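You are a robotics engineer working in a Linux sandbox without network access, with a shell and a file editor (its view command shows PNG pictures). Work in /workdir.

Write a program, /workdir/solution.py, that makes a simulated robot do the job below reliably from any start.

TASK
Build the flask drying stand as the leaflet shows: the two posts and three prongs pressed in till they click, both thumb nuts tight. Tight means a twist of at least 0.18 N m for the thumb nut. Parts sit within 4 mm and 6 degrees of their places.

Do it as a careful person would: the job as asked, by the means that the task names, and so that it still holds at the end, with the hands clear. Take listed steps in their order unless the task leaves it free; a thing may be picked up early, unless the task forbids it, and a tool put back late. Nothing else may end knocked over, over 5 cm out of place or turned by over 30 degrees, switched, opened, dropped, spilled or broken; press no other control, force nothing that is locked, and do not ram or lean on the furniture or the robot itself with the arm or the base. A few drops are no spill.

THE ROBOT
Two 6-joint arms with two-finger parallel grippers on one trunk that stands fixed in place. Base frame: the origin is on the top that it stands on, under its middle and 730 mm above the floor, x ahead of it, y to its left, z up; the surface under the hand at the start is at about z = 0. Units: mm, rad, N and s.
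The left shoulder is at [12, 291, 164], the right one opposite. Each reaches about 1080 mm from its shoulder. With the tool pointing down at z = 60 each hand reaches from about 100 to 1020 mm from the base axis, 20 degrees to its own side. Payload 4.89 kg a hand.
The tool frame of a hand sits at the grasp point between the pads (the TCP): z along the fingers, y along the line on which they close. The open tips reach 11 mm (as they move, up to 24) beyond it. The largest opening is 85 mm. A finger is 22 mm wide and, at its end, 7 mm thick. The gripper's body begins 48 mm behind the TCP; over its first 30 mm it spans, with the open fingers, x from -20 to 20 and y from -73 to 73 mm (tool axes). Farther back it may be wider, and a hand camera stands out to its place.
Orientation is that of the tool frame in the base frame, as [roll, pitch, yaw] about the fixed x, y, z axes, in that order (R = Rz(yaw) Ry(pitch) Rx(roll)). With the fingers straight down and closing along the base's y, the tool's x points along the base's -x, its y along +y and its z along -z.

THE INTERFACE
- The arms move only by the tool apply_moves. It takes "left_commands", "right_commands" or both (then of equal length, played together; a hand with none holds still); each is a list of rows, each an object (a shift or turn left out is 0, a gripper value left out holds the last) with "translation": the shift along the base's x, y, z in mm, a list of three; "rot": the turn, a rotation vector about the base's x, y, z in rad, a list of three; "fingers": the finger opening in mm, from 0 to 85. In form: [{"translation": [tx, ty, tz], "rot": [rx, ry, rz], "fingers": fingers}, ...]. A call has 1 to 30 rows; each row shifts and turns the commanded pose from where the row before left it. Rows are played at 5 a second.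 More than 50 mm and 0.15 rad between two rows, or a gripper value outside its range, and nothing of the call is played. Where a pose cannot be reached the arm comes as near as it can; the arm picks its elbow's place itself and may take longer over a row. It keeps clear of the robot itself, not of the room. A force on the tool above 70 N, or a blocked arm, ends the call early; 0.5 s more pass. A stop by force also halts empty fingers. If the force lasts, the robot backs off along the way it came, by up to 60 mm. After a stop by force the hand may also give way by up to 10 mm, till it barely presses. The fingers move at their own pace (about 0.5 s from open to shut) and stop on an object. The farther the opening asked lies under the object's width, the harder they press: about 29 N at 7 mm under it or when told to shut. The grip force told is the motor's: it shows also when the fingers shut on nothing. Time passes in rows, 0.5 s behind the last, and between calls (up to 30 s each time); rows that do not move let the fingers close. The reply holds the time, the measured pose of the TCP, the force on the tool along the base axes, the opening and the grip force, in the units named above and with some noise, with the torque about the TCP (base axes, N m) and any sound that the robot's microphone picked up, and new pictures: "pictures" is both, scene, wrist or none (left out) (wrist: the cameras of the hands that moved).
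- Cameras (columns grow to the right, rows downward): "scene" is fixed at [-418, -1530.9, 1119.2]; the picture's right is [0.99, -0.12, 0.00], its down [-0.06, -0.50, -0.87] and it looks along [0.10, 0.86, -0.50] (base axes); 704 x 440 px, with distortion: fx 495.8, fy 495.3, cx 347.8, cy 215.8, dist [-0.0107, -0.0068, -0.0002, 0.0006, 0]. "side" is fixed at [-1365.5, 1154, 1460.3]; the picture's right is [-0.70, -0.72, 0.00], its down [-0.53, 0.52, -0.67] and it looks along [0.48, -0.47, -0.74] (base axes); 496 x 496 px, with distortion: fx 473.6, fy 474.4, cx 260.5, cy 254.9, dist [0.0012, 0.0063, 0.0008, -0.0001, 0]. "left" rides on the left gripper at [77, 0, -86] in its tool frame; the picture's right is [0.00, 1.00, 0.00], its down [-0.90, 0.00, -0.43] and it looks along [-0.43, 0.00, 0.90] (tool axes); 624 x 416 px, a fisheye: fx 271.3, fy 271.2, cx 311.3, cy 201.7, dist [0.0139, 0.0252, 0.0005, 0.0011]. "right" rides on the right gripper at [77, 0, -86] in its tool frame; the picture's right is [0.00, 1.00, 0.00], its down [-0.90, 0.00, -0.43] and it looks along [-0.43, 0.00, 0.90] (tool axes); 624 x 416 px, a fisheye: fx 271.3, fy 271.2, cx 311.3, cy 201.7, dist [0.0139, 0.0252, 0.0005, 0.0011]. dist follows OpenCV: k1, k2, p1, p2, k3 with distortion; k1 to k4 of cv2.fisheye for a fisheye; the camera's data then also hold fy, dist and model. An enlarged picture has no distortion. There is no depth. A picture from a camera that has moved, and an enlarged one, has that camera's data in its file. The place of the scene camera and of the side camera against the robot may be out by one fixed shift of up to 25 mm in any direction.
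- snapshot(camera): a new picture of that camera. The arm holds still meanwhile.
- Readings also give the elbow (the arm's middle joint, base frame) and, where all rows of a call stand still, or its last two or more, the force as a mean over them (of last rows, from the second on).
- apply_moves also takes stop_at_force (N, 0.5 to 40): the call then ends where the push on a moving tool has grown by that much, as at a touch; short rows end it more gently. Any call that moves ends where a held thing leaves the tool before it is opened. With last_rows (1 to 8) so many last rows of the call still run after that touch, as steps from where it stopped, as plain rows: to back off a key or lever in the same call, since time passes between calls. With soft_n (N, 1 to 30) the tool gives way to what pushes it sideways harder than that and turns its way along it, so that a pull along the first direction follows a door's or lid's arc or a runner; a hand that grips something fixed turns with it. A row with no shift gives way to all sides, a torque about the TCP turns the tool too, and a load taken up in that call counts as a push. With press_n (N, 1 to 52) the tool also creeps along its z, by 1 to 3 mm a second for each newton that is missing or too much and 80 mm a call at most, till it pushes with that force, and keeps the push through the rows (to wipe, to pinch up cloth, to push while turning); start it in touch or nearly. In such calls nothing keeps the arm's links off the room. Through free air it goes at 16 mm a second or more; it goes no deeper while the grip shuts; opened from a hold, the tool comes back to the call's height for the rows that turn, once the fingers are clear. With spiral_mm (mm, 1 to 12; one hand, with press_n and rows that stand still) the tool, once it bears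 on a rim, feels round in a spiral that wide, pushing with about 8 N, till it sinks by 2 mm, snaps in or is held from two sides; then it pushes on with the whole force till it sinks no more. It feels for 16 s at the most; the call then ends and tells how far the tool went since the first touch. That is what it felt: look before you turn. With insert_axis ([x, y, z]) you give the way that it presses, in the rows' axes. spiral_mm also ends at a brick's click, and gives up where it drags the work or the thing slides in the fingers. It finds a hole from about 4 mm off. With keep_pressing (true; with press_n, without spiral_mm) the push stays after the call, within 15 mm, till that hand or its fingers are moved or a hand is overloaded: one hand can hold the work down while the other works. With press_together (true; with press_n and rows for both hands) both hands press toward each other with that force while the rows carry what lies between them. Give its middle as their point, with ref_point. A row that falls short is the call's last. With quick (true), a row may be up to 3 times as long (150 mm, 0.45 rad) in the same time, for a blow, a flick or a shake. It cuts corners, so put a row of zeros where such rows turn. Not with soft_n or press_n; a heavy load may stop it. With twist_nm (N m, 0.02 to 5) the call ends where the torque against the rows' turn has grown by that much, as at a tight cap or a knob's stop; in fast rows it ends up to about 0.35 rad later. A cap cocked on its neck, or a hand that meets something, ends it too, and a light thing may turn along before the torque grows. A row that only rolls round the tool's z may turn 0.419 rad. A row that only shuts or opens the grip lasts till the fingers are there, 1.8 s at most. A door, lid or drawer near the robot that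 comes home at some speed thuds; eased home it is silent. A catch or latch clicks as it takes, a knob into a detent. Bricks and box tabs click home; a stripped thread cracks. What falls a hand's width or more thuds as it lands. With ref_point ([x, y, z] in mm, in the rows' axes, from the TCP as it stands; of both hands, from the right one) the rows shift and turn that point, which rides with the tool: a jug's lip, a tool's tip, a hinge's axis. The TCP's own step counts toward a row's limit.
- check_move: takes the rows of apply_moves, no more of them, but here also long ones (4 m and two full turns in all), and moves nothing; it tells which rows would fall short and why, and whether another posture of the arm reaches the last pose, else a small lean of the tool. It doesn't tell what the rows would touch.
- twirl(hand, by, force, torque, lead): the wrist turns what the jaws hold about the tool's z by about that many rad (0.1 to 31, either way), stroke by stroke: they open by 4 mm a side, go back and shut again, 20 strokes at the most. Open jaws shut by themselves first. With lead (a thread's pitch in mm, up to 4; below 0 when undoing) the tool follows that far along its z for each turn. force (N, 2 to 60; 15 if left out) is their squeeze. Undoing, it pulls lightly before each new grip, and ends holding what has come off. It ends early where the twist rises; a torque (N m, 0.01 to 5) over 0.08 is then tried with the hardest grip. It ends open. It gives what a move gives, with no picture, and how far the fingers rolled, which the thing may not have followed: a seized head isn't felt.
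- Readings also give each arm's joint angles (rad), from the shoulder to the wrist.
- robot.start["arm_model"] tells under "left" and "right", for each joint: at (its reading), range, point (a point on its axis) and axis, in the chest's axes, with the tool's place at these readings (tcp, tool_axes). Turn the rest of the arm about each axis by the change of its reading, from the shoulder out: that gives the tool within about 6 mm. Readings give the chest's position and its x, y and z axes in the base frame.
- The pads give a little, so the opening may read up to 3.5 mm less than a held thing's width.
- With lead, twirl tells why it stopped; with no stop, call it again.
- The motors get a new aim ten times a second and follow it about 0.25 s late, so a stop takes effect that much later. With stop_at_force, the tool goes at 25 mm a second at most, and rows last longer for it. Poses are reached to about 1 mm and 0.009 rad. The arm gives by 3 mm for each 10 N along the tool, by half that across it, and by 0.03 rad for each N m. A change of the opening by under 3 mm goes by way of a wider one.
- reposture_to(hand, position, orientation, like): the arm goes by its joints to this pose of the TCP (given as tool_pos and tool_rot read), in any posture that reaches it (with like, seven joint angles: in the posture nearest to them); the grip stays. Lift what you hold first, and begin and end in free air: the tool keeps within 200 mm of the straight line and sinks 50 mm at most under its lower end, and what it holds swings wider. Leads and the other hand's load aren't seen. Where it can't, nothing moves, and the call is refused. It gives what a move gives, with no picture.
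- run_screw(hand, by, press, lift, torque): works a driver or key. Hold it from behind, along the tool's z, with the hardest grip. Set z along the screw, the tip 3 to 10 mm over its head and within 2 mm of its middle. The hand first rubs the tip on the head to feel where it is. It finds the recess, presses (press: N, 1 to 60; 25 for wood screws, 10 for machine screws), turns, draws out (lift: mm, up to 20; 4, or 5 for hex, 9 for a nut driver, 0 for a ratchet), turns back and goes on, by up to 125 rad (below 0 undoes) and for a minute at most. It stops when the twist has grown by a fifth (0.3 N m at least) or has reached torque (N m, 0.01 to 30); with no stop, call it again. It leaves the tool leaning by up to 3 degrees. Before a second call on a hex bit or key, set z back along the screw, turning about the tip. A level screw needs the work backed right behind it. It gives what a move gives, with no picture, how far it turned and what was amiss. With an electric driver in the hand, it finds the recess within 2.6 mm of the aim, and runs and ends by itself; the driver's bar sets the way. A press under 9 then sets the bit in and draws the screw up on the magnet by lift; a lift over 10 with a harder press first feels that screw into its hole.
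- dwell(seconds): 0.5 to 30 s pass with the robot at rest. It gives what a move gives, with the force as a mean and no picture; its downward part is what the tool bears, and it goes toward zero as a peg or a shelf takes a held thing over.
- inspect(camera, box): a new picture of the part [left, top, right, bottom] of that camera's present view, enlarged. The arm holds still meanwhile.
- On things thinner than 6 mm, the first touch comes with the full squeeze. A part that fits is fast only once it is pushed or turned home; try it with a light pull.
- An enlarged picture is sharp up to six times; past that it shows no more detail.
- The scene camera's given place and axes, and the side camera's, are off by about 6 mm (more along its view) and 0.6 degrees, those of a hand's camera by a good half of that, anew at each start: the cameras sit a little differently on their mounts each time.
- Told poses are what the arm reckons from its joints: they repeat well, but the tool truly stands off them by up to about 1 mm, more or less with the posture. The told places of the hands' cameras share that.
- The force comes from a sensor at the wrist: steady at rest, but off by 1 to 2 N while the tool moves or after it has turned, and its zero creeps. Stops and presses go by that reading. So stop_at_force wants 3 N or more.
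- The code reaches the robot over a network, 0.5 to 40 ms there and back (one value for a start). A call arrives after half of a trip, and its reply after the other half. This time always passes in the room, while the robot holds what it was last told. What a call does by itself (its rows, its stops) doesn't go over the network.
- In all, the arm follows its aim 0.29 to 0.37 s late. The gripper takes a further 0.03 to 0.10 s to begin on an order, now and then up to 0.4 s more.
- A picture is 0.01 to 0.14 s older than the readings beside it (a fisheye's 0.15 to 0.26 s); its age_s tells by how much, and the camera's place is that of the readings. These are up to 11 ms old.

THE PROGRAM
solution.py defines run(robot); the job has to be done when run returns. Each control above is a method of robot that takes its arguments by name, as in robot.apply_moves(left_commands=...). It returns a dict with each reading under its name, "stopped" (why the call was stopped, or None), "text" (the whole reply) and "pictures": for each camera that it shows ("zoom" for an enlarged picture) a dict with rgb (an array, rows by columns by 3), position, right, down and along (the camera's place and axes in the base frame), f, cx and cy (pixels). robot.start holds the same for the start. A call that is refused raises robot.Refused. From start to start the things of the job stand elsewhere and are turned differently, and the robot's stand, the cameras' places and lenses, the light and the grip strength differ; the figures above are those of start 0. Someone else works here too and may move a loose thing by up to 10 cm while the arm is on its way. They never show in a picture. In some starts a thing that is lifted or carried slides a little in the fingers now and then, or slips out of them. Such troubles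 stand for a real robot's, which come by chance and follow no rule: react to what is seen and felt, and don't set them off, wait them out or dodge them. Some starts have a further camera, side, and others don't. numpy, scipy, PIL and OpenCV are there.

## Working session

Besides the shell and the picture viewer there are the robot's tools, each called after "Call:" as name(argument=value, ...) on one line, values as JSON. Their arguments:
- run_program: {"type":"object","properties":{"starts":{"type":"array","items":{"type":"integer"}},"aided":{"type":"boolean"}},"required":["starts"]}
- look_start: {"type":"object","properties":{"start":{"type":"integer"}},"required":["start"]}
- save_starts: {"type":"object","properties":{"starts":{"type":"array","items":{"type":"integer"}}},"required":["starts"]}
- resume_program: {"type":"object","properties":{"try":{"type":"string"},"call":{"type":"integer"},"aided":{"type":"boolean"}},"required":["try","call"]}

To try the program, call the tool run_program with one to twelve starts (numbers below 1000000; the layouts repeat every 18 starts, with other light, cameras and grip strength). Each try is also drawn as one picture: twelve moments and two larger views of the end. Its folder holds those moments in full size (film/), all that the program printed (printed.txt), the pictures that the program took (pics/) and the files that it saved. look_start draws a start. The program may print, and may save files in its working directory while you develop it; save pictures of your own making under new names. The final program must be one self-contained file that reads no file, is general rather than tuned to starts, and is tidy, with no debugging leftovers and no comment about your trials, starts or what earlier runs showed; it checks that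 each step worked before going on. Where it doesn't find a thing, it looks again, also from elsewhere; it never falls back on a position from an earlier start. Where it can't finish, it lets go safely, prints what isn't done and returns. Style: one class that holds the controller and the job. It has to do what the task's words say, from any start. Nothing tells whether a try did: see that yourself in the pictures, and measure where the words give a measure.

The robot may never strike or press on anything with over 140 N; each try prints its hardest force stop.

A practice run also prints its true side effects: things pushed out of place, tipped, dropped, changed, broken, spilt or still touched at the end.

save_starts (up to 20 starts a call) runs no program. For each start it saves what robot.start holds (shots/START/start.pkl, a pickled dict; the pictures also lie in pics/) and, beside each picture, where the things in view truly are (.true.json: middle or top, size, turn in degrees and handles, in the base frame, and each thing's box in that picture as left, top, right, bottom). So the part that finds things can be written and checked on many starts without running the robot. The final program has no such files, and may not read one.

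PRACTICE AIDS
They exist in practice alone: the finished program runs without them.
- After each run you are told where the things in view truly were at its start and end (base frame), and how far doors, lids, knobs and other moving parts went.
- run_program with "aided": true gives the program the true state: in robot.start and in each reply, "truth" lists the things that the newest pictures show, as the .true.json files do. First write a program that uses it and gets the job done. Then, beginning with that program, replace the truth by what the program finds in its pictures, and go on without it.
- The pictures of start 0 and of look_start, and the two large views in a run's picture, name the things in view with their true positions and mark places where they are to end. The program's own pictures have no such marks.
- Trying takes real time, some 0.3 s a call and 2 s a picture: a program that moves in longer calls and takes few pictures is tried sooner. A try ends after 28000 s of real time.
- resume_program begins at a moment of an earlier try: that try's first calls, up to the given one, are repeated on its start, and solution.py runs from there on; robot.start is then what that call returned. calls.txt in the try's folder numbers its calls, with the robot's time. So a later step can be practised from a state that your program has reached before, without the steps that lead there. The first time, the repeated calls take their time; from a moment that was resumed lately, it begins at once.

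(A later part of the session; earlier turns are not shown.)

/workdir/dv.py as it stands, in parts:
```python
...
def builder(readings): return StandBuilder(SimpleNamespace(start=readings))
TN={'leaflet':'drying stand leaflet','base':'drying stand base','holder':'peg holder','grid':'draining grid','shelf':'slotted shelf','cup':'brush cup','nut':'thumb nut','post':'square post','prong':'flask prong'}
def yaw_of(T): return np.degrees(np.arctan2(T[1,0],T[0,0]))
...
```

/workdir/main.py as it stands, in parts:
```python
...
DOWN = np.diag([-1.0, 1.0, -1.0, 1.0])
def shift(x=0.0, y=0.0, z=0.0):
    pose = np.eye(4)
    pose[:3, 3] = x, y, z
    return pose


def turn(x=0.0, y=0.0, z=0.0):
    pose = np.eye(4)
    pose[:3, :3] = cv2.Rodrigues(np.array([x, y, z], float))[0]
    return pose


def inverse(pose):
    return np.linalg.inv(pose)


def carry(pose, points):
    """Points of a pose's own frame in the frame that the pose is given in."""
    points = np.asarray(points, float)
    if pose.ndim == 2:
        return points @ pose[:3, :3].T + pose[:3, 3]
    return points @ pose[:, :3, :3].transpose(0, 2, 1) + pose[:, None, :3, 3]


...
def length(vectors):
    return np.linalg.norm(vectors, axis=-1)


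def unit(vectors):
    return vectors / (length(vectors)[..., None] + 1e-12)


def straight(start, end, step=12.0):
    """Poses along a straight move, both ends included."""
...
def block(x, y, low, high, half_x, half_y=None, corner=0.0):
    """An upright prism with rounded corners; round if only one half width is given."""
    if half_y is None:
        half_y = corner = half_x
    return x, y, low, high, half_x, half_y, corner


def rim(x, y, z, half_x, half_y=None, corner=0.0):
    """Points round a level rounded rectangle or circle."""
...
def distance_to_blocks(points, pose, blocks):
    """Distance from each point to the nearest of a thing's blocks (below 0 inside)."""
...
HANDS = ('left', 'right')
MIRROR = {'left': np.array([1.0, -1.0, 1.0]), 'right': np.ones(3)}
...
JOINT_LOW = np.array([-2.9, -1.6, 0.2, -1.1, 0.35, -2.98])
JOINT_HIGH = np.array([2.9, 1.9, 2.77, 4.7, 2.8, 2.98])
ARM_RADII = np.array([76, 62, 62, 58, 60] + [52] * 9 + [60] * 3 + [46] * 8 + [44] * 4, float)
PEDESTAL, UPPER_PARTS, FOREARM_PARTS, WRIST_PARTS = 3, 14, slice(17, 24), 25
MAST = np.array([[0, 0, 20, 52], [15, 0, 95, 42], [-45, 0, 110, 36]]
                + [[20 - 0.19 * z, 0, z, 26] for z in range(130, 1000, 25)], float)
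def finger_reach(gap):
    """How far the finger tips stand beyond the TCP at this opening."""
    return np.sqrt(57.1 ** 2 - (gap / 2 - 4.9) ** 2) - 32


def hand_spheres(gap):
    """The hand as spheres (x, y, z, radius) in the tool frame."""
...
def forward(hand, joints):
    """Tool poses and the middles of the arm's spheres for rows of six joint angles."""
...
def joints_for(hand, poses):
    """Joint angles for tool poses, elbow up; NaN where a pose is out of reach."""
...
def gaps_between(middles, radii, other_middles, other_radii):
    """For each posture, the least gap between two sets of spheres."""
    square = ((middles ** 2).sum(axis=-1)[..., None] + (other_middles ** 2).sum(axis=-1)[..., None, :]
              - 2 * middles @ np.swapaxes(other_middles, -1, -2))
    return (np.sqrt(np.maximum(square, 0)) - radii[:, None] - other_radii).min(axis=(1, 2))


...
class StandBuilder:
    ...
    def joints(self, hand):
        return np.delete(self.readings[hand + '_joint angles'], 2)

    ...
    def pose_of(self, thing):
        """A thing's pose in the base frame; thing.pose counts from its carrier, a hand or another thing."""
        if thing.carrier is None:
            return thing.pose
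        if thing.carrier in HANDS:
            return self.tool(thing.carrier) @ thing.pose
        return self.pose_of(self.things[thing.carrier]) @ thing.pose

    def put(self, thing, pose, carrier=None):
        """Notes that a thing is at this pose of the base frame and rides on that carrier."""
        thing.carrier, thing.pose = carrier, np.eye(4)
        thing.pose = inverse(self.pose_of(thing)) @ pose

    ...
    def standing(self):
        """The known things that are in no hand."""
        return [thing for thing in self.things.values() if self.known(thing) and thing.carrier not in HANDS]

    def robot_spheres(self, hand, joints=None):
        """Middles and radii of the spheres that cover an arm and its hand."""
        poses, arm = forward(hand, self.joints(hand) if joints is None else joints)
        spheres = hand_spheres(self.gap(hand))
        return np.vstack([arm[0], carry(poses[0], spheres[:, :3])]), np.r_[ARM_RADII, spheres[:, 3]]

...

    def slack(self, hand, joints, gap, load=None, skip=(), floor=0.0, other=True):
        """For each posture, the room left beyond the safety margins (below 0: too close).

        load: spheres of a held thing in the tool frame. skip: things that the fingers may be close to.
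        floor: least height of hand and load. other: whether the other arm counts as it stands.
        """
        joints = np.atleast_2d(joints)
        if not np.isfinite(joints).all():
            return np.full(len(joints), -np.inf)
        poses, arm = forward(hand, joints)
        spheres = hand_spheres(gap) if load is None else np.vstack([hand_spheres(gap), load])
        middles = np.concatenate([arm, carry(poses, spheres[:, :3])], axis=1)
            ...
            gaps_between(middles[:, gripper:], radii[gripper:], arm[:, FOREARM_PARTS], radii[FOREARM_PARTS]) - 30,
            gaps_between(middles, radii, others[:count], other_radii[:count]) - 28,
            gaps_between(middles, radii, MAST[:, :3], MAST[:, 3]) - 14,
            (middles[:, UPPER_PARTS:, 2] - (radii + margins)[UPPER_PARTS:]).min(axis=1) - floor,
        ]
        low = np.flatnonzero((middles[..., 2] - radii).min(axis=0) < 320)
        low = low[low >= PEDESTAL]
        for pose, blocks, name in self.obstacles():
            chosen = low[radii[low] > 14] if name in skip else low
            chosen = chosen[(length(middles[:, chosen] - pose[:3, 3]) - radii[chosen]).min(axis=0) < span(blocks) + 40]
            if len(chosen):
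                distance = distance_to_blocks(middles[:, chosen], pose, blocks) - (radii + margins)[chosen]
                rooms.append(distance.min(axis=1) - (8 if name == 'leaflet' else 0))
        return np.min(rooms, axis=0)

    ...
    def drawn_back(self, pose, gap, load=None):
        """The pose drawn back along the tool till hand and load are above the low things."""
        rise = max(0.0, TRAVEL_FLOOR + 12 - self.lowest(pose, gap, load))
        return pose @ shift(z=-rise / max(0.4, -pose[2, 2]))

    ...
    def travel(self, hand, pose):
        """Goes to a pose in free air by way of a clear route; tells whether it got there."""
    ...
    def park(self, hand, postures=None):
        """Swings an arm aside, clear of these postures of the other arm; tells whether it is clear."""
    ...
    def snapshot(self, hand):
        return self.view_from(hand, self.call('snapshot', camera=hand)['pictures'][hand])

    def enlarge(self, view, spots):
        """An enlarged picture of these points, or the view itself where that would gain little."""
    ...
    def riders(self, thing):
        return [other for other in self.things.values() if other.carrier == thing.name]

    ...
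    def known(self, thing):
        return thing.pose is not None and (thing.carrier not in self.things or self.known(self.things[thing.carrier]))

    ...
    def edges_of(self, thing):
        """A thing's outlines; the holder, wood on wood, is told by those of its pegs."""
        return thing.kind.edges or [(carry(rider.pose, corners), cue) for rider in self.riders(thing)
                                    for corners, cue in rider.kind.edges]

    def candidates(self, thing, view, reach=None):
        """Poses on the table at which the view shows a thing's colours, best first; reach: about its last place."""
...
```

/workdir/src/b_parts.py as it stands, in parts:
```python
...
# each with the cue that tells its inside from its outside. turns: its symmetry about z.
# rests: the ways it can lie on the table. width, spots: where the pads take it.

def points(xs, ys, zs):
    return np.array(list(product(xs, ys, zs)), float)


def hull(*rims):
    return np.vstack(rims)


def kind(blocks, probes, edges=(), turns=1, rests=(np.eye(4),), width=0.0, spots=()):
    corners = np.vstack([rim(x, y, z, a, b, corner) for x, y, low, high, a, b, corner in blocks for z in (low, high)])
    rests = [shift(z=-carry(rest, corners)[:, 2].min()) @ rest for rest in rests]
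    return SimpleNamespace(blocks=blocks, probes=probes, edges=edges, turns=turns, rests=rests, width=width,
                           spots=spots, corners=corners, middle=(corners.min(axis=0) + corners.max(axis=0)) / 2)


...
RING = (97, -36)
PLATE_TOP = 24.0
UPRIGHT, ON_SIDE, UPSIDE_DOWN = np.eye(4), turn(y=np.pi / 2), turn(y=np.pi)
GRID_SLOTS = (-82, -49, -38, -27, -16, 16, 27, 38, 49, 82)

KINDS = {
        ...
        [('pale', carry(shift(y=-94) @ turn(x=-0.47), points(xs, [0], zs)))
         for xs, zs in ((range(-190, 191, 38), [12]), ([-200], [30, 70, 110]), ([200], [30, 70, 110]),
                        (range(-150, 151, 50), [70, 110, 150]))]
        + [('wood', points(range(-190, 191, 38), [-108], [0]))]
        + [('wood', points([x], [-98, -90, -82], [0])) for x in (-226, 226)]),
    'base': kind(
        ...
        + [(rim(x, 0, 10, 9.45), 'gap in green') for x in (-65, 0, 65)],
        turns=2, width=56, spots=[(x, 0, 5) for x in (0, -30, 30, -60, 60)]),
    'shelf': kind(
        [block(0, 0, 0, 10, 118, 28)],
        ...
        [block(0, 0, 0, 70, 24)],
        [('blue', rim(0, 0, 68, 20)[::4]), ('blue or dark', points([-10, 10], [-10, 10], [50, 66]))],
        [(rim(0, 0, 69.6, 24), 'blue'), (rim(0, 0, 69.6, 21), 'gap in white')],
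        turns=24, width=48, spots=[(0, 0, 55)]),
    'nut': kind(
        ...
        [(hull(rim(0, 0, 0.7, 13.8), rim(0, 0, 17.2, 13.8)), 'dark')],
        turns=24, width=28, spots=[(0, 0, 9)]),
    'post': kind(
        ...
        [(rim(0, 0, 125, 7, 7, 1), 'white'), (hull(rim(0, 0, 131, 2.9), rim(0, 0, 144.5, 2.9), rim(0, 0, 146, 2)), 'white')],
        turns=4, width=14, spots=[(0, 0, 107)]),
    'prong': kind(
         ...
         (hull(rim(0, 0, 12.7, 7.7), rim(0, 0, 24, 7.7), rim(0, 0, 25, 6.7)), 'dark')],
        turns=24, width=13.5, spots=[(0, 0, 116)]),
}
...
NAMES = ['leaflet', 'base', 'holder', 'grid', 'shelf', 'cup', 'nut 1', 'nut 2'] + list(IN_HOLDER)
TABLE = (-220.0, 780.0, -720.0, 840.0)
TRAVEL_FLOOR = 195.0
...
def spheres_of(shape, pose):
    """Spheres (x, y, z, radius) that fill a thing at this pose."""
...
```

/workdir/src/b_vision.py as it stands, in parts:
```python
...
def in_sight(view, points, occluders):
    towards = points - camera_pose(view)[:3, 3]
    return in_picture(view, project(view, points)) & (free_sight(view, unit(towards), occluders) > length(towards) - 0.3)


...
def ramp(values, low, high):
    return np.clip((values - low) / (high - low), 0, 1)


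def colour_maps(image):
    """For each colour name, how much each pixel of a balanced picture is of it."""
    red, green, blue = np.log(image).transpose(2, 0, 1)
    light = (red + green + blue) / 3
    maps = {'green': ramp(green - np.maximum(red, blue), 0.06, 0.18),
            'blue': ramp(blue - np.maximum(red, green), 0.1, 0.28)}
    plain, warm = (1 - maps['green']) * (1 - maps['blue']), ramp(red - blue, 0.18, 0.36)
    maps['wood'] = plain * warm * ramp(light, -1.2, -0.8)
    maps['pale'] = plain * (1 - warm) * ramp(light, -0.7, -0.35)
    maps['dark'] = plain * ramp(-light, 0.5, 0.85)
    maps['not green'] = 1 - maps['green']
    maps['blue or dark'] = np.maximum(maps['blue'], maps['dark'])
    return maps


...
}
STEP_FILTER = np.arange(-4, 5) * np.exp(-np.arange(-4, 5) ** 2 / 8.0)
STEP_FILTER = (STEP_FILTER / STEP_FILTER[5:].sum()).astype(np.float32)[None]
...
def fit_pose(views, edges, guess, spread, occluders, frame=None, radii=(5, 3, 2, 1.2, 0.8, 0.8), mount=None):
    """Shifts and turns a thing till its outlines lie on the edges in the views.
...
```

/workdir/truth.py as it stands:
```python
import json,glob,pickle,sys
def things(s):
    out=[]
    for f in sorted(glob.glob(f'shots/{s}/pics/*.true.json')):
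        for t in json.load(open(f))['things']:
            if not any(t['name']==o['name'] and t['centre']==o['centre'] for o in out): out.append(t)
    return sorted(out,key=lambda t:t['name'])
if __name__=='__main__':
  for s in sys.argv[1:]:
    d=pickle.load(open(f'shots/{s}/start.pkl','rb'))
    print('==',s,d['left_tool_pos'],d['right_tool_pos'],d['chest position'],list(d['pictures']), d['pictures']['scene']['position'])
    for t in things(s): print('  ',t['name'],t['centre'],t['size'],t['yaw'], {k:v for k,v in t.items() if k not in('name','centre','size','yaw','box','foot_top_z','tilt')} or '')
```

```bash
cd /workdir && ls runs/014_start21 runs/014_start21/pics | head -30; head -8 runs/014_start21/calls.txt | cut -c1-250; cat runs/014_start21/pics/$(ls runs/014_start21/pics | grep json | sed -n 5p); du -sh runs/014_start21; df -h /workdir | tail -1; cat > q.py <<'EOF'
from dv import *
for L in range(18):
    th=truth.things(L); out=[]
    for d in th:
        if d['name'] in TN.values(): continue
        best=min([(distance_to_blocks(np.array([[*d['centre'][:2],5.]]),shift(*t['centre'][:2])@turn(z=np.radians(t['yaw'])),[block(0,0,0,20,t['size'][0]/2,t['size'][1]/2)])[0],t['name']) for t in th if t['name'] in TN.values() and 'leaf' not in t['name']])
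        out.append((d['name'],d['centre'],d['size'],round(best[0]),best[1]))
    b=[t for t in th if t['name']==TN['base']]
    print(L,b[0]['centre'][:2] if b else None,b[0]['yaw'] if b else None,out)
EOF
python3 q.py
```

```text
runs/014_start21:
calls.txt
film
film.png
pics
printed.txt
solution.py
survey.pkl

runs/014_start21/pics:
000_left.json
000_left.png
000_right.json
000_right.png
000_scene.json
000_scene.png
000_side.json
000_side.png
002_left.json
002_left.png
004_right.json
004_right.png
008_left.json
008_left.png
011_left.json
011_left.png
015_left.json
015_left.png
018_left.json
018_left.png
1 2.1 s apply_moves
2 2.1 s snapshot
3 3.8 s apply_moves
4 3.8 s snapshot
5 9.0 s apply_moves
6 11.1 s apply_moves
7 11.1 s snapshot
8 14.6 s apply_moves
{"position": [514.1, 93.7, 515.8], "right": [-0.0008, 1.0, 0.0005], "down": [0.9031, 0.0005, 0.4295], "along": [0.4295, 0.0007, -0.9031], "f": 271.3, "cx": 311.3, "cy": 201.7, "fy": 271.2, "dist": [0.0139, 0.0252, 0.0005, 0.0011], "model": "fisheye", "age_s": 0.239}23M	runs/014_start21
/dev/vda        252G  2.2G   80G   3% /
0 [350.0, 52.0] -82.0 [('bud vase', [680.0, -430.0, 75.0], [69.0, 69.0, 150.0], 138, 'thumb nut')]
1 [353.0, 95.0] -95.0 [('bud vase', [680.0, -430.0, 75.0], [69.0, 69.0, 150.0], 201, 'peg holder')]
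2 [279.0, -29.0] -68.0 [('bud vase', [580.0, -530.0, 75.0], [69.0, 69.0, 150.0], 291, 'thumb nut')]
3 [169.0, 81.0] -96.0 [('bud vase', [680.0, -430.0, 75.0], [69.0, 69.0, 150.0], 196, 'peg holder'), ('paper napkins', [670.0, 510.0, 66.0], [147.0, 37.0, 124.0], 353, 'draining grid')]
4 [229.0, 46.0] 76.0 [('bud vase', [680.0, -430.0, 75.0], [69.0, 69.0, 150.0], 198, 'peg holder')]
5 [265.0, 63.0] -71.0 [('bud vase', [580.0, -430.0, 75.0], [69.0, 69.0, 150.0], 132, 'brush cup'), ('napkin holder', [570.0, 510.0, 47.0], [150.0, 55.0, 93.0], 166, 'slotted shelf'), ('paper napkins', [570.0, 510.0, 66.0], [147.0, 37.0, 124.0], 166, 'slotted shelf')]
6 [255.0, 13.0] -27.0 [('bud vase', [680.0, -480.0, 75.0], [69.0, 69.0, 150.0], 264, 'flask prong')]
7 [364.0, 174.0] 90.0 [('bud vase', [630.0, -380.0, 75.0], [69.0, 69.0, 150.0], 341, 'peg holder'), ('paper napkins', [620.0, 560.0, 66.0], [147.0, 37.0, 124.0], 207, 'slotted shelf')]
8 [264.0, 65.0] 37.0 [('bud vase', [680.0, -430.0, 75.0], [69.0, 69.0, 150.0], 179, 'peg holder'), ('paper napkins', [670.0, 510.0, 66.0], [147.0, 37.0, 124.0], 229, 'slotted shelf')]
9 [336.0, 147.0] -112.0 [('bud vase', [630.0, -380.0, 75.0], [69.0, 69.0, 150.0], 237, 'peg holder')]
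10 [352.0, 126.0] -94.0 [('bud vase', [680.0, -430.0, 75.0], [69.0, 69.0, 150.0], 113, 'brush cup')]
11 [272.0, -92.0] 128.0 []
12 [213.0, 85.0] -89.0 [('bud vase', [530.0, -380.0, 75.0], [69.0, 69.0, 150.0], 260, 'flask prong')]
13 [386.0, 80.0] -116.0 [('bud vase', [680.0, -430.0, 75.0], [69.0, 69.0, 150.0], 255, 'peg holder'), ('paper napkins', [670.0, 510.0, 66.0], [147.0, 37.0, 124.0], 187, 'slotted shelf')]
14 [305.0, 68.0] -97.0 [('bud vase', [680.0, -430.0, 75.0], [69.0, 69.0, 150.0], 251, 'brush cup')]
15 [251.0, 156.0] 127.0 [('bud vase', [680.0, -330.0, 75.0], [69.0, 69.0, 150.0], 212, 'peg holder')]
16 [283.0, 16.0] 18.0 [('bud vase', [680.0, -530.0, 75.0], [69.0, 69.0, 150.0], 223, 'peg holder')]
17 [306.0, 105.0] 144.0 [('bud vase', [680.0, -430.0, 75.0], [69.0, 69.0, 150.0], 234, 'peg holder')]
```

```bash
cd /workdir && python3 - <<'EOF'
import re
p='src/b_parts.py'; s=open(p).read()
s=s.replace('''def kind(blocks, probes, edges=(), turns=1, rests=(np.eye(4),), width=0.0, spots=()):
    corners = np.vstack([rim(x, y, z, a, b, corner) for x, y, low, high, a, b, corner in blocks for z in (low, high)])
    rests = [shift(z=-carry(rest, corners)[:, 2].min()) @ rest for rest in rests]
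    return SimpleNamespace(blocks=blocks, probes=probes, edges=edges, turns=turns, rests=rests, width=width,
                           spots=spots, corners=corners, middle=(corners.min(axis=0) + corners.max(axis=0)) / 2)
''','''def kind(blocks, probes, edges=(), held_edges=(), turns=1, rests=(np.eye(4),), **handling):
    corners = np.vstack([rim(x, y, z, a, b, corner) for x, y, low, high, a, b, corner in blocks for z in (low, high)])
    rests = [shift(z=-carry(rest, corners)[:, 2].min()) @ rest for rest in rests]
    return SimpleNamespace(blocks=blocks, probes=probes, edges=list(edges), held_edges=[*edges, *held_edges], turns=turns,
                           rests=rests, corners=corners, middle=(corners.min(axis=0) + corners.max(axis=0)) / 2, **handling)
''')
s=s.replace('''# rests: the ways it can lie on the table. width, spots: where the pads take it.
''','''# rests: the ways it can lie on the table. width, spots: where the pads take it.
# lead_in: how far above its seat it meets the stand. push: the force that seats it.
''')
s=s.replace('''        + [('wood', points(range(-190, 191, 38), [-108], [0]))]
''','''        + [('deep', carry(shift(y=-94) @ turn(x=-0.47), points([98, 118, 138, 158], [0], [26, 40])))]
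        + [('wood', points(range(-190, 191, 38), [-108], [0]))]
''')
s=s.replace("((range(-190, 191, 38), [12]),","((range(-190, 60, 38), [10]),")
s=s.replace("'blue or dark'","'deep'")
s=s.replace("turns=2, width=56, spots=[(x, 0, 5) for x in (0, -30, 30, -60, 60)]),\n    'shelf'","turns=2, width=56, spots=[(x, 0, 5) for x in (0, -30, 30, -60, 60)], lead_in=16, push=6),\n    'shelf'")
s=s.replace("turns=2, width=56, spots=[(x, 0, 5) for x in (0, -30, 30, -60, 60)]),\n    'cup'","turns=2, width=56, spots=[(x, 0, 5) for x in (0, -30, 30, -60, 60)], lead_in=21, push=6),\n    'cup'")
s=s.replace("        turns=24, width=48, spots=[(0, 0, 55)]),","        [(hull(rim(0, 0, 0.5, 24), rim(0, 0, 69.6, 24)), 'blue')],\n        turns=12, width=48, spots=[(0, 0, 60)], lead_in=9, push=6),")
s=s.replace("turns=24, width=28, spots=[(0, 0, 9)]),","turns=12, width=28, spots=[(0, 0, 9)], lead_in=5, push=5),")
s=s.replace("        turns=4, width=14, spots=[(0, 0, 107)]),","        [(hull(rim(0, 0, 0, 7, 7, 1), rim(0, 0, 125, 7, 7, 1)), None), (points([-7, 7], [-7, 7], [0, 6]), None)][:1],\n        turns=4, width=14, spots=[(0, 0, 110)], lead_in=28, push=12),")
s=s.replace("[(hull(rim(0, 0, 0, 7, 7, 1), rim(0, 0, 125, 7, 7, 1)), None), (points([-7, 7], [-7, 7], [0, 6]), None)][:1]","[(hull(rim(0, 0, 0, 7, 7, 1), rim(0, 0, 125, 7, 7, 1)), None)]")
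s=s.replace("turns=24, width=13.5, spots=[(0, 0, 116)]),","turns=12, width=13.5, spots=[(0, 0, 122), (0, 0, 130)], lead_in=13, push=10),")
s=s.replace("TABLE = (","""SEATS = {'grid': shift(-30, -36, PLATE_TOP), 'cup': shift(*RING, PLATE_TOP),
         'post 1': shift(-100, 45, PLATE_TOP), 'post 2': shift(100, 45, PLATE_TOP), 'shelf': shift(0, 45, 149),
         'nut 1': shift(-100, 45, 159), 'nut 2': shift(100, 45, 159),
         'prong 1': shift(-95, -36, 27), 'prong 2': shift(-30, -36, 27), 'prong 3': shift(35, -36, 27)}
THREAD = 6.4
LOOKOUTS = [(420, -150, 180), (400, -150, -90), (450, -400, -150), (330, -50, 90), (200, 200, 180), (400, -150, 0)]
TABLE = (""")
s=s.replace("GRID_SLOTS = (-82, -49, -38, -27, -16, 16, 27, 38, 49, 82)\n","")
open(p,'w').write(s)
p='src/b_vision.py'; s=open(p).read()
s=s.replace("maps['blue or dark'] = np.maximum(maps['blue'], maps['dark'])","maps['deep'] = np.max([maps['green'], maps['blue'], maps['dark']], axis=0)")
s=s.replace("STEP_FILTER = np.arange(-4, 5)","RESTING = [8, 8, 0.3, 0.002, 0.002, 0.08]\nSTEP_FILTER = np.arange(-4, 5)")
open(p,'w').write(s)
EOF
cat > src/e_find.py <<'EOF'

    def fit(self, thing, views, guess, spread=RESTING, **options):
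        own = [] if thing.kind.edges else self.riders(thing)
        edges = thing.kind.held_edges if thing.carrier in HANDS else self.edges_of(thing)
        return fit_pose(views, edges, guess, spread, self.occluders(thing, *own), **options)

    def outline(self, thing, pose):
        return carry(pose, np.vstack([corners for corners, _ in self.edges_of(thing)]))

    def share_in_sight(self, thing, view):
        occluders = self.occluders(thing, *([] if thing.kind.edges else self.riders(thing)))
        return in_sight(view, self.outline(thing, self.pose_of(thing)), occluders).mean()

    def taken(self, thing, pose):
        """Whether another thing already stands where this one would."""
        middle = carry(pose, [thing.kind.middle])
        return any(distance_to_blocks(middle, self.pose_of(other), other.kind.blocks)[0] < 4 for other in self.standing()
                   if other is not thing and other.carrier != thing.name)

    def spot(self, thing, view, reach=None):
        """Looks for a thing on the table, within reach of its last place or anywhere; notes it if it shows."""
        best, least = None, 0.62
        for score, guess in self.candidates(thing, view, reach)[:3]:
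            if score < 0.7 or self.taken(thing, guess):
                continue
            if not self.edges_of(thing):
                best = guess
                break
            fit = self.fit(thing, [self.enlarge(view, self.outline(thing, guess))], guess, radii=(8, 5, 3, 2, 1.2, 0.8))
            if fit.seen > 0.5 and fit.quality > least:
                best, least = fit.pose, fit.quality
            if least > 0.85:
                break
        if best is not None:
            self.put(thing, best)
        return best is not None

    def track(self, thing, view):
        """Measures a known thing afresh, also if it has been moved; tells whether it shows."""
        if thing.carrier == 'holder':
            if not self.track(self.things['holder'], view):
                return False
            pose = self.pose_of(thing)
            fit = self.fit(thing, [self.enlarge(view, self.outline(thing, pose))], pose,
                           [1, 1, 0.3, 0.002, 0.002, 0.02], radii=(2, 1.2, 0.8))
            if fit.quality > 0.6:
                self.put(thing, fit.pose, 'holder')
            return True
        pose = self.pose_of(thing)
        fit = self.fit(thing, [self.enlarge(view, self.outline(thing, pose))], pose)
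        if fit.seen > 0.25 and fit.quality > 0.75:
            self.put(thing, fit.pose)
            return True
        return self.spot(thing, view, 25) or self.spot(thing, view, 130)

    def watch(self, view, but):
        """Notes where loose things near the hand have been moved to."""
        for thing in self.standing():
            if (thing.carrier is None and thing is not but and self.edges_of(thing)
                    and length(thing.pose[:2, 3] - view.tool[:2, 3]) < 380 and self.share_in_sight(thing, view) > 0.7
                    and self.candidates(thing, view, 12)[0][0] < 0.65):
                self.spot(thing, view, 130)

    def search(self, *things):
        """Looks over the table from one place after another till these things are found."""
        first = self.hand_at_work()
        for (x, y, yaw), hand in [(place, hand) for places in (LOOKOUTS[:2], LOOKOUTS[2:])
                                  for hand in (first, other_hand(first)) for place in places] * 2:
            if all(thing.pose is not None for thing in things):
                break
            side = MIRROR[hand][1]
            if self.reach(hand, shift(x, side * y, 430) @ turn(z=side * np.radians(yaw)) @ DOWN):
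                view = self.snapshot(hand)
                for thing in things:
                    if thing.pose is None:
                        self.spot(thing, view)
        return all(thing.pose is not None for thing in things)

    def find(self, thing):
        """Makes sure that there is a place to go to for a thing."""
        thing = self.things.get(thing.carrier, thing)
        if not self.search(thing):
            raise RuntimeError(f'the {thing.name} is nowhere to be seen')

    def calibrate(self, hand):
        """Finds how a hand's camera sits on its mount, from views of the base all round."""
        base, views = self.things['base'], []
        self.find(base)
        poses = [shift(*base.pose[:2, 3], height) @ turn(z=yaw) @ DOWN @ shift(x=-45)
                 for yaw, height in zip(np.arange(8) * np.pi / 4, [235, 370] * 4)]
        poses = [pose for pose in poses if self.slack(hand, joints_for(hand, pose), 85, other=False)[0] > 0]
        poses.sort(key=lambda pose: abs(joints_for(hand, pose)[0, 5] - np.copysign(3, self.joints(hand)[5])))
        for index in np.unique(np.linspace(0, len(poses) - 1, min(5, len(poses))).round()).astype(int):
            if self.reach(hand, poses[index]):
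                view = self.snapshot(hand)
                if not self.spot(base, view, 25) and self.spot(base, view, 130):
                    views = []
                views.append(self.enlarge(view, self.outline(base, base.pose)))
        if len(views) >= 3:
            fit = self.fit(base, views, base.pose, radii=(10, 8, 5, 3, 2, 1.2, 0.8, 0.8), mount=np.zeros(6))
            if fit.quality > 0.8:
                self.put(base, fit.pose)
                self.mount_error[hand] = fit.mount
                self.calibrated.add(hand)
                return
        raise RuntimeError(f'the views of the base from the {hand} hand do not agree')
EOF
cat > src/f_plan.py <<'EOF'

    # ------------------------------------------------------------ planning

    def hand_at_work(self):
        return max(HANDS, key=lambda hand: self.joints(hand)[0])

    def reach(self, hand, pose, postures=None):
        """Clears the other arm out of the way and goes to a pose; tells whether it got there."""
        postures = joints_for(hand, pose) if postures is None else postures
        return bool(np.isfinite(postures).all()) and self.park(other_hand(hand), postures) and self.travel(hand, pose)

    def stance(self, hand, thing, contact, grip, hover):
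        """The way down to a tool pose at which the thing is taken or let go, and its cost; None if there is no room."""
        gap, load = thing.kind.width + OPENING, spheres_of(thing.kind, inverse(grip))
        above = shift(z=hover) @ contact
        top = self.drawn_back(above, thing.kind.width, load)
        low, high = joints_for(hand, straight(contact, above, 20)), joints_for(hand, straight(above, top, 30))
        room = self.slack(hand, low, gap, skip=[thing.name], other=False).min()
        if room >= 0:
            room = min(room, self.slack(hand, high, gap, load, skip=[thing.name], other=False).min())
        if room < 0:
            return None
        postures = np.vstack([low, high])
        cramped = np.maximum(0, 0.3 - np.minimum(postures - JOINT_LOW, JOINT_HIGH - postures).min(axis=0)).sum()
        return SimpleNamespace(hand=hand, contact=contact, above=above, top=top, postures=postures, grip=grip,
                               cost=4 * np.arccos(np.clip(-contact[2, 2], -1, 1)) + 2 * cramped)

    def taking(self, hand, thing, grip):
        """The stance for a grip; the hand's bulk is kept on the side of the stand, where the table is known."""
        pose = self.pose_of(thing)
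        contact = pose @ grip
        hover = carry(pose, thing.kind.corners)[:, 2].max() + 12 - self.lowest(contact, thing.kind.width)
        stance = self.stance(hand, thing, contact, grip, max(30, hover))
        if stance:
            outward = (pose - self.things['base'].pose)[:2, 3]
            bulk = carry(contact, hand_spheres(thing.kind.width)[:, :3])[:, :2] - pose[:2, 3]
            stance.cost += ramp(length(outward), 250, 400) * max(0, (bulk @ unit(outward)).max() - 30) / 60
        return stance

    def setting(self, hand, thing, grip, seat, roll=0.0):
        """The best stance to set a thing, so gripped, on its seat; roll: the wrist's angle before."""
        stances = []
        for spin in np.arange(thing.kind.turns) * 2 * np.pi / thing.kind.turns:
            stance = self.stance(hand, thing, seat @ turn(z=spin) @ grip, grip, thing.kind.lead_in + 10)
            if stance:
                camera = carry(inverse(self.things['base'].pose) @ stance.above, [[77, 0, -86]])[0]
                stance.cost += 0.1 * abs(stance.postures[0, 5] - roll) + length(camera[:2]) / 200
                stance.spin = turn(z=spin)
                stances.append(stance)
        return min(stances, key=lambda stance: stance.cost, default=None)

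    def grips(self, thing):
        """Tool poses in the thing's frame with level pads that stay off the table, each with its cost."""
        pose, shape = self.pose_of(thing), thing.kind
        for spot, spin, tilt in product(range(len(shape.spots)), np.arange(shape.turns) * 2 * np.pi / shape.turns, TILTS):
            tool = pose @ shift(*shape.spots[spot]) @ turn(z=spin) @ turn(y=tilt) @ DOWN
            if abs(tool[2, 1]) < 0.1 and tool[2, 2] < -0.45:
                lowest = carry(tool, points([-11, 11], [0], [finger_reach(shape.width)]))[:, 2].min()
                grip = inverse(pose) @ shift(z=max(0, 2.5 - lowest)) @ tool
                yield 0.4 * ((spot + 1) // 2), 4 * abs(tilt) + 4 * np.arccos(min(1, -tool[2, 2])), grip

    def plan(self, thing, seat):
        """The cheapest stance to take a thing such that it can then be set on its seat, or None."""
        best, settings = None, {}
        for offset, slant, grip in sorted(self.grips(thing), key=lambda one: one[0] + one[1]):
            if best and best.cost < offset + slant:
                break
            for hand in HANDS:
                taking = self.taking(hand, thing, grip)
                if taking and not (best and best.cost < offset + taking.cost):
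                    setting = self.setting(hand, thing, grip, seat, taking.postures[0, 5])
                    if setting:
                        taking.cost += offset + setting.cost + 0.2 * (hand != self.hand_at_work())
                        best = min(taking, best or taking, key=lambda stance: stance.cost)
        return best
EOF
sed -i 's/best, settings = None, {}/best = None/' src/f_plan.py
sed -i 's/^THREAD = 6.4/THREAD = 6.4\nOPENING = 18.0\nTILTS = np.radians(np.arange(-90, 91, 15))/' src/b_parts.py
cat > p1.py <<'EOF'
from dv import *
def world(L,start=None):
    d=pickle.load(open(f'shots/{L}/start.pkl','rb')); s=builder(d); th=truth.things(L)
    nuts=[t for t in th if t['name']=='thumb nut']
    for name in NAMES[:8]:
        c=[t for t in th if t['name']==TN[name.split()[0]]]
        if name=='nut 2': c=c[1:]
        if not c and name=='holder':
            c=sorted([t for t in th if t['name']=='flask prong'],key=lambda t:-t['centre'][1])
        if c: s.things[name].pose=shift(*c[0]['centre'][:2])@turn(z=np.radians(c[0]['yaw']))
    return s
if __name__=='__main__':
  for L in range(int(sys.argv[1]),18,2):
    s=world(L); out=[]; t=time.time()
    for name,seat in SEATS.items():
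        th=s.things[name]
        if th.pose is None: out.append(name+' ??'); s.things[name].pose=seat; th.carrier='base'; continue
        p=s.plan(th,s.things['base'].pose@seat)
        out.append(name+' NONE' if p is None else '%s %s t%.0f x%.0f c%.1f'%(name[:2],p.hand[0],np.degrees(np.arccos(min(1,-p.contact[2,2]))),p.grip[0,3],p.cost))
        th.pose=seat; th.carrier='base'
    print(L,' | '.join(out),'%.0fs'%(time.time()-t))
EOF
(python3 p1.py 0 > p1_0.txt &  python3 p1.py 1 > p1_1.txt; wait); cat p1_0.txt p1_1.txt | sort -n
```

```text
0 gr r t0 x-0 c0.6 | cup NONE | po l t0 x0 c0.3 | po l t0 x0 c0.4 | sh l t0 x0 c0.8 | nu l t0 x0 c0.3 | nu r t0 x0 c0.6 | pr l t0 x0 c0.5 | pr r t0 x0 c0.7 | pr r t0 x0 c0.7 4s
1 gr r t0 x0 c0.6 | cup NONE | po l t0 x0 c0.3 | po l t0 x0 c0.4 | sh l t0 x0 c0.8 | nu l t0 x0 c0.5 | nu l t0 x0 c0.2 | pr l t0 x0 c0.4 | pr l t0 x-0 c0.7 | pr r t0 x0 c0.8 5s
2 grid NONE | cup NONE | po l t0 x0 c0.3 | po l t0 x0 c0.3 | sh r t0 x0 c0.8 | nu l t30 x-0 c4.7 | nu l t0 x-0 c0.2 | pr l t0 x0 c0.6 | pr r t0 x0 c1.4 | pr l t15 x0 c2.4 4s
3 gr r t0 x0 c0.7 | cup NONE | po l t0 x0 c0.6 | po l t0 x0 c0.5 | sh l t0 x0 c0.5 | nu l t0 x0 c0.3 | nu l t0 x0 c0.2 | pr l t0 x0 c0.7 | pr r t0 x0 c0.7 | pr r t0 x0 c0.8 4s
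4 grid NONE | cup NONE | po l t0 x0 c0.3 | po l t0 x0 c0.6 | sh l t0 x0 c0.7 | nu r t0 x0 c1.3 | nu l t0 x0 c0.2 | pr l t0 x-0 c0.3 | pr r t0 x-0 c0.6 | pr r t0 x-0 c0.6 3s
5 grid NONE | cup NONE | po r t0 x0 c0.3 | po r t0 x0 c0.3 | sh l t0 x-60 c1.6 | nu r t0 x0 c0.2 | nu r t0 x0 c0.3 | pr r t0 x-0 c0.4 | pr r t0 x0 c0.6 | pr r t0 x0 c0.5 4s
6 grid NONE | cup NONE | po r t0 x0 c0.5 | po l t0 x0 c0.4 | sh l t0 x-0 c0.7 | nu l t0 x-0 c0.3 | nu l t0 x0 c0.2 | pr l t0 x0 c0.4 | pr l t0 x0 c0.5 | pr r t0 x0 c0.5 4s
7 gr r t0 x0 c0.5 | cup NONE | po r t0 x-0 c0.3 | po r t0 x0 c0.3 | sh l t0 x0 c1.0 | nu l t0 x0 c0.6 | nu r t0 x0 c0.2 | pr r t0 x-0 c0.2 | pr r t0 x0 c0.3 | pr r t0 x0 c0.4 4s
8 gr r t0 x0 c0.8 | cup NONE | po l t0 x0 c0.4 | po l t0 x0 c0.5 | sh l t0 x-0 c0.7 | nu l t0 x-0 c0.2 | nu l t0 x0 c0.4 | pr l t0 x0 c0.3 | pr r t0 x0 c0.6 | pr r t0 x-0 c0.6 4s
9 gr r t0 x30 c1.2 | cup NONE | po l t0 x0 c0.4 | po l t0 x0 c0.4 | shelf NONE | nu l t0 x-0 c0.5 | nu l t15 x0 c2.5 | pr l t0 x0 c0.4 | pr l t0 x0 c0.6 | pr l t0 x0 c0.4 4s
10 gr r t0 x-0 c0.6 | cup NONE | po l t0 x0 c0.4 | po l t0 x0 c0.3 | sh l t0 x0 c0.6 | nu l t15 x0 c2.4 | nu l t0 x0 c0.4 | pr l t0 x0 c0.4 | pr l t0 x0 c0.6 | pr l t0 x0 c0.5 3s
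11 gr r t0 x0 c0.9 | cup NONE | po r t0 x0 c0.6 | po r t0 x0 c1.0 | sh l t0 x0 c0.7 | nu l t15 x0 c2.2 | nu l t0 x0 c0.2 | pr r t0 x0 c0.7 | pr r t0 x0 c0.7 | pr r t0 x0 c0.7 3s
12 gr r t0 x-0 c0.6 | cup NONE | po l t0 x0 c0.3 | po l t0 x0 c0.3 | sh r t0 x-0 c0.7 | nu l t0 x0 c0.4 | nu l t0 x-0 c0.4 | pr l t0 x0 c0.4 | pr l t0 x0 c0.5 | pr l t0 x0 c0.4 4s
13 gr r t0 x0 c0.6 | cup NONE | po l t0 x-0 c0.3 | po l t0 x0 c0.3 | sh l t0 x0 c0.5 | nu l t0 x0 c0.5 | nu l t0 x0 c0.2 | pr l t0 x-0 c0.4 | pr l t0 x0 c0.6 | pr r t0 x0 c0.8 4s
14 gr r t0 x60 c1.6 | cup NONE | po l t0 x0 c0.4 | po l t0 x0 c0.3 | sh l t0 x0 c0.8 | nu l t0 x0 c0.4 | nu l t0 x0 c0.3 | pr l t0 x0 c0.4 | pr r t0 x0 c0.7 | pr r t0 x0 c0.8 4s
15 grid NONE | cup NONE | po l t0 x0 c0.4 | po r t0 x0 c0.8 | sh l t0 x0 c1.0 | nu l t0 x-0 c0.3 | nu l t0 x0 c0.6 | pr l t0 x0 c0.3 | pr l t0 x0 c0.3 | pr l t0 x0 c0.5 3s
16 gr r t0 x-0 c0.6 | cup NONE | po l t0 x0 c0.5 | po r t0 x0 c0.7 | sh l t0 x-0 c0.6 | nu l t0 x0 c0.2 | nu l t0 x0 c0.2 | pr r t0 x0 c0.8 | pr r t0 x0 c0.6 | pr r t0 x0 c0.5 4s
17 gr r t0 x0 c0.7 | cup NONE | po l t0 x0 c0.4 | po l t0 x0 c0.6 | sh l t0 x0 c0.5 | nu l t0 x0 c0.2 | nu l t0 x0 c0.3 | pr l t0 x0 c0.3 | pr l t0 x0 c0.4 | pr r t0 x0 c0.6 3s
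```

```bash
cd /workdir && python3 - <<'EOF'
p='src/c_motion.py'; s=open(p).read()
s=s.replace("load=None, skip=(), floor=0.0","load=None, handled=None, floor=0.0")
s=s.replace("skip: things that the fingers may be close to.","handled: name of the thing that is taken or let go.")
s=s.replace("""            chosen = low[radii[low] > 14] if name in skip else low
""","""            chosen = low if name != handled else low[(radii[low] > 14) & (load is None)]
""")
open(p,'w').write(s)
p='src/f_plan.py'; s=open(p).read()
s=s.replace("skip=[thing.name]","handled=thing.name")
open(p,'w').write(s)
EOF
cat > p2.py <<'EOF'
from p1 import *
import main
for L,name in [(2,'grid'),(4,'grid'),(5,'grid'),(6,'grid'),(15,'grid'),(9,'shelf'),(4,'cup'),(12,'cup')]:
    s=world(L); th=s.things[name]; seat=s.things['base'].pose@SEATS[name]
    print('==',L,name,th.pose[:2,3],yaw_of(th.pose).round(),'base',s.things['base'].pose[:2,3],yaw_of(s.things['base'].pose).round(), 'plan', s.plan(th,seat) is not None)
    for h in HANDS:
        ok=[]
        for off,sl,g in s.grips(th):
            t=s.taking(h,th,g)
            if t: ok.append((round(g[0,3]),round(np.degrees(np.arctan2(g[0,2],-g[2,2]))),round(np.degrees(np.arctan2(-g[0,1],g[1,1]))),s.setting(h,th,g,seat) is not None))
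        print('  ',h,len(ok),ok[:14])
EOF
python3 p2.py
```

```text
== 2 grid [103. 235.] 98.0 base [279. -29.] -68.0 plan False
   left 0 []
   right 0 []
== 4 grid [143. 299.] 165.0 base [229.  46.] 76.0 plan False
   left 0 []
   right 0 []
== 5 grid [ 74. 247.] -103.0 base [265.  63.] -71.0 plan False
   left 0 []
   right 0 []
== 6 grid [168. 277.] -76.0 base [255.  13.] -27.0 plan False
   left 0 []
   right 0 []
== 15 grid [205. 520.] -159.0 base [251. 156.] 127.0 plan False
   left 0 []
   right 0 []
== 9 shelf [ 85. 220.] -94.0 base [336. 147.] -112.0 plan False
   left 0 []
   right 0 []
== 4 cup [ 161. -304.] -153.0 base [229.  46.] 76.0 plan True
   left 29 [(0, 60, 0, True), (0, 45, 0, True), (0, 30, 0, True), (0, 15, 0, True), (0, 56, 30, True), (0, 41, 30, True), (0, 27, 30, True), (0, 13, 30, True), (0, 27, 60, True), (0, 16, 60, True), (0, 8, 60, True), (0, 0, 60, True), (0, 0, 90, True), (0, 0, 90, True)]
   right 15 [(0, 30, 0, True), (0, 41, 30, True), (0, 27, 30, True), (0, 41, 60, True), (0, 27, 60, True), (0, 16, 60, True), (0, 56, 150, True), (0, 45, 180, True), (0, 60, 180, True), (0, 27, -150, True), (0, 41, -150, True), (0, 56, -150, True), (0, 16, -120, True), (0, 27, -120, True)]
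== 12 cup [ -30. -294.] -8.0 base [213.  85.] -89.0 plan True
   left 13 [(0, 15, 0, True), (0, 0, 0, True), (0, -16, 60, True), (0, -27, 60, True), (0, 0, 90, True), (0, 0, 180, True), (0, 15, 180, True), (0, -27, -120, True), (0, -16, -120, True), (0, 0, -90, True), (0, 0, -90, True), (0, 8, -60, True), (0, 13, -30, True)]
   right 15 [(0, 60, 0, False), (0, 45, 0, True), (0, 30, 0, True), (0, 41, 30, True), (0, 16, 120, True), (0, 27, 150, True), (0, 41, 150, True), (0, 56, 150, False), (0, 30, 180, True), (0, 45, 180, True), (0, 60, 180, False), (0, 41, -150, True), (0, 16, -60, True), (0, 41, -30, True)]
```

```bash
cd /workdir && cat > p3.py <<'EOF'
from p1 import *
def terms(s,hand,joints,gap):
    poses, arm = forward(hand, joints); spheres=hand_spheres(gap)
    middles = np.concatenate([arm, carry(poses, spheres[:, :3])], axis=1); radii = np.r_[ARM_RADII, spheres[:, 3]]
    others, other_radii = s.robot_spheres(other_hand(hand)); gripper=len(ARM_RADII)+4
    return dict(own=gaps_between(middles[:, WRIST_PARTS:], radii[WRIST_PARTS:], arm[:, :UPPER_PARTS], radii[:UPPER_PARTS]).min() - 27,
      fore=gaps_between(middles[:, gripper:], radii[gripper:], arm[:, FOREARM_PARTS], radii[FOREARM_PARTS]).min() - 30,
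      ped=gaps_between(middles, radii, others[:3], other_radii[:3]).min() - 28, mast=gaps_between(middles, radii, MAST[:, :3], MAST[:, 3]).min() - 14)
for L,name in [(2,'grid'),(4,'grid'),(5,'grid'),(6,'grid'),(15,'grid'),(9,'shelf')]:
    s=world(L); th=s.things[name]; seat=s.things['base'].pose@SEATS[name]
    print('==',L,name,th.pose[:2,3],yaw_of(th.pose).round())
    for h in HANDS:
        R=[]
        for off,sl,g in s.grips(th):
            c=th.pose@g; above=shift(z=30)@c; top=s.drawn_back(above,56,spheres_of(th.kind,inverse(g)))
            lo=joints_for(h,straight(c,above,20)); hi=joints_for(h,straight(above,top,30))
            a=s.slack(h,lo,74,handled=name,other=False).min(); b=s.slack(h,hi,74,spheres_of(th.kind,inverse(g)),handled=name,other=False).min()
            if np.isfinite(a): R.append((min(a,b) if np.isfinite(b) else a-100,round(a),b.round(),round(g[0,3]),round(np.degrees(np.arctan2(g[0,2],-g[2,2]))),int(g[1,1]>0),{k:round(v) for k,v in terms(s,h,np.vstack([lo,hi]) if np.isfinite(b) else lo,74).items()},lo[0]))
        for r in sorted(R,key=lambda r:-r[0])[:3]: print('  ',h,*r[1:])
EOF
python3 p3.py
```

```text
== 2 grid [103. 235.] 98.0
   left 7 -6.0 -60 15 1 {'own': 70, 'fore': 113, 'ped': 355, 'mast': 53} [ 0.93 -0.15  2.6   2.22  1.69  2.66]
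   left 7 -6.0 -60 15 0 {'own': 70, 'fore': 86, 'ped': 390, 'mast': 70} [ 0.93 -0.15  2.6   2.22  1.69 -0.48]
   left 7 -6.0 -30 15 1 {'own': 46, 'fore': 110, 'ped': 383, 'mast': 67} [ 0.88 -0.26  2.68  2.2   1.71  2.6 ]
   right 7 -7.0 -60 45 0 {'own': 86, 'fore': 153, 'ped': 130, 'mast': 10} [1.08 0.6  2.3  3.58 1.14 2.67]
   right -5 -7.0 60 45 0 {'own': 157, 'fore': 157, 'ped': 11, 'mast': -5} [1.22 0.73 1.95 3.41 1.23 2.78]
   right -6 -7.0 -30 45 1 {'own': 104, 'fore': 154, 'ped': 100, 'mast': -6} [ 1.12  0.63  2.22  3.54  1.17 -0.44]
== 4 grid [143. 299.] 165.0
   left 8 -32.0 -60 30 0 {'own': 30, 'fore': 88, 'ped': 531, 'mast': 170} [ 0.13 -0.15  2.59  1.92  1.64 -0.12]
   left 0 -32.0 -30 30 0 {'own': 0, 'fore': 86, 'ped': 532, 'mast': 170} [ 0.11 -0.25  2.66  1.89  1.65 -0.13]
   left 7 -32.0 -60 45 0 {'own': 61, 'fore': 77, 'ped': 530, 'mast': 170} [ 0.15  0.08  2.45  1.75  1.65 -0.08]
   right 7 -33.0 -60 15 0 {'own': 269, 'fore': 157, 'ped': 38, 'mast': 66} [1.1  0.72 1.45 2.11 1.31 1.35]
   right 7 -33.0 -60 15 1 {'own': 269, 'fore': 157, 'ped': 63, 'mast': 66} [ 1.1   0.72  1.45  2.11  1.31 -1.79]
   right 6 -33.0 -60 0 0 {'own': 270, 'fore': 144, 'ped': 17, 'mast': 47} [1.19 0.72 1.45 2.16 1.57 1.45]
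== 5 grid [ 74. 247.] -103.0
   left 7 -24.0 60 -15 1 {'own': 53, 'fore': 82, 'ped': 400, 'mast': 39} [ 1.14 -0.21  2.66  2.23  1.73 -0.64]
   left 7 -24.0 60 -15 0 {'own': 53, 'fore': 110, 'ped': 365, 'mast': 8} [ 1.14 -0.21  2.66  2.23  1.73  2.5 ]
   left 7 -24.0 30 -15 1 {'own': 29, 'fore': 78, 'ped': 429, 'mast': 65} [ 1.06 -0.33  2.73  2.2   1.75 -0.72]
   right -2 -25.0 -30 -30 0 {'own': 225, 'fore': 151, 'ped': 16, 'mast': -25} [1.35 0.63 1.9  3.06 1.57 0.  ]
   right -13 -25.0 -60 -30 0 {'own': 237, 'fore': 152, 'ped': -13, 'mast': -15} [1.35 0.68 1.81 3.01 1.57 0.  ]
   right 7 -25.0 0 -15 0 {'own': 251, 'fore': 143, 'ped': 43, 'mast': 12} [1.35 0.57 1.83 2.66 1.57 0.  ]
== 6 grid [168. 277.] -76.0
   left 7 -17.0 60 -15 1 {'own': 55, 'fore': 81, 'ped': 450, 'mast': 140} [ 0.62 -0.2   2.65  2.25  1.74 -0.69]
   left 7 -17.0 60 -15 0 {'own': 55, 'fore': 109, 'ped': 418, 'mast': 140} [ 0.62 -0.2   2.65  2.25  1.74  2.45]
   left 7 -17.0 30 -15 1 {'own': 31, 'fore': 78, 'ped': 476, 'mast': 163} [ 0.53 -0.31  2.72  2.22  1.76 -0.77]
   right -11 -18.0 60 -45 1 {'own': 150, 'fore': 167, 'ped': 106, 'mast': 64} [0.97 0.64 2.12 3.35 1.01 2.46]
   right -16 -18.0 60 -45 0 {'own': 150, 'fore': 167, 'ped': 106, 'mast': 64} [ 0.97  0.64  2.12  3.35  1.01 -0.68]
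   right 7 -18.0 30 -45 1 {'own': 162, 'fore': 167, 'ped': 77, 'mast': 60} [1.01 0.67 2.04 3.32 1.04 2.51]
== 15 grid [205. 520.] -159.0
   left 7 -22.0 -60 15 1 {'own': 57, 'fore': 110, 'ped': 570, 'mast': 148} [-0.97 -0.2   2.64  2.23  1.72  2.55]
   left 7 -22.0 -60 15 0 {'own': 57, 'fore': 83, 'ped': 570, 'mast': 148} [-0.97 -0.2   2.64  2.23  1.72 -0.59]
   left 7 -22.0 -30 15 1 {'own': 33, 'fore': 107, 'ped': 538, 'mast': 117} [-1.05 -0.31  2.72  2.19  1.73  2.48]
   right -76 -74.0 -30 -30 1 {'own': 300, 'fore': 101, 'ped': -76, 'mast': -74} [ 1.36  1.36  0.34  2.    2.   -2.22]
   right -76 -74.0 -30 -30 0 {'own': 300, 'fore': 101, 'ped': -76, 'mast': -74} [1.36 1.36 0.34 2.   2.   0.92]
   right -81 -76.0 0 -30 1 {'own': 299, 'fore': 102, 'ped': -81, 'mast': -76} [ 1.39  1.28  0.49  2.07  2.01 -2.19]
== 9 shelf [ 85. 220.] -94.0
   left 7 -23.0 60 -15 1 {'own': 78, 'fore': 86, 'ped': 370, 'mast': 29} [ 1.09 -0.12  2.58  2.24  1.71 -0.53]
   left 0 -23.0 60 -15 0 {'own': 78, 'fore': 113, 'ped': 333, 'mast': 0} [ 1.09 -0.12  2.58  2.24  1.71  2.61]
   left 7 -23.0 30 -15 1 {'own': 54, 'fore': 82, 'ped': 399, 'mast': 56} [ 1.03 -0.21  2.65  2.22  1.72 -0.59]
   right -20 -24.0 30 -30 1 {'own': 176, 'fore': 154, 'ped': 97, 'mast': -20} [1.26 0.51 2.17 3.18 1.45 2.94]
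   right -20 -24.0 30 -30 0 {'own': 176, 'fore': 154, 'ped': 108, 'mast': -20} [ 1.26  0.51  2.17  3.18  1.45 -0.21]
   right -8 -24.0 60 -30 1 {'own': 158, 'fore': 153, 'ped': 127, 'mast': -8} [1.25 0.47 2.25 3.23 1.45 2.92]
```

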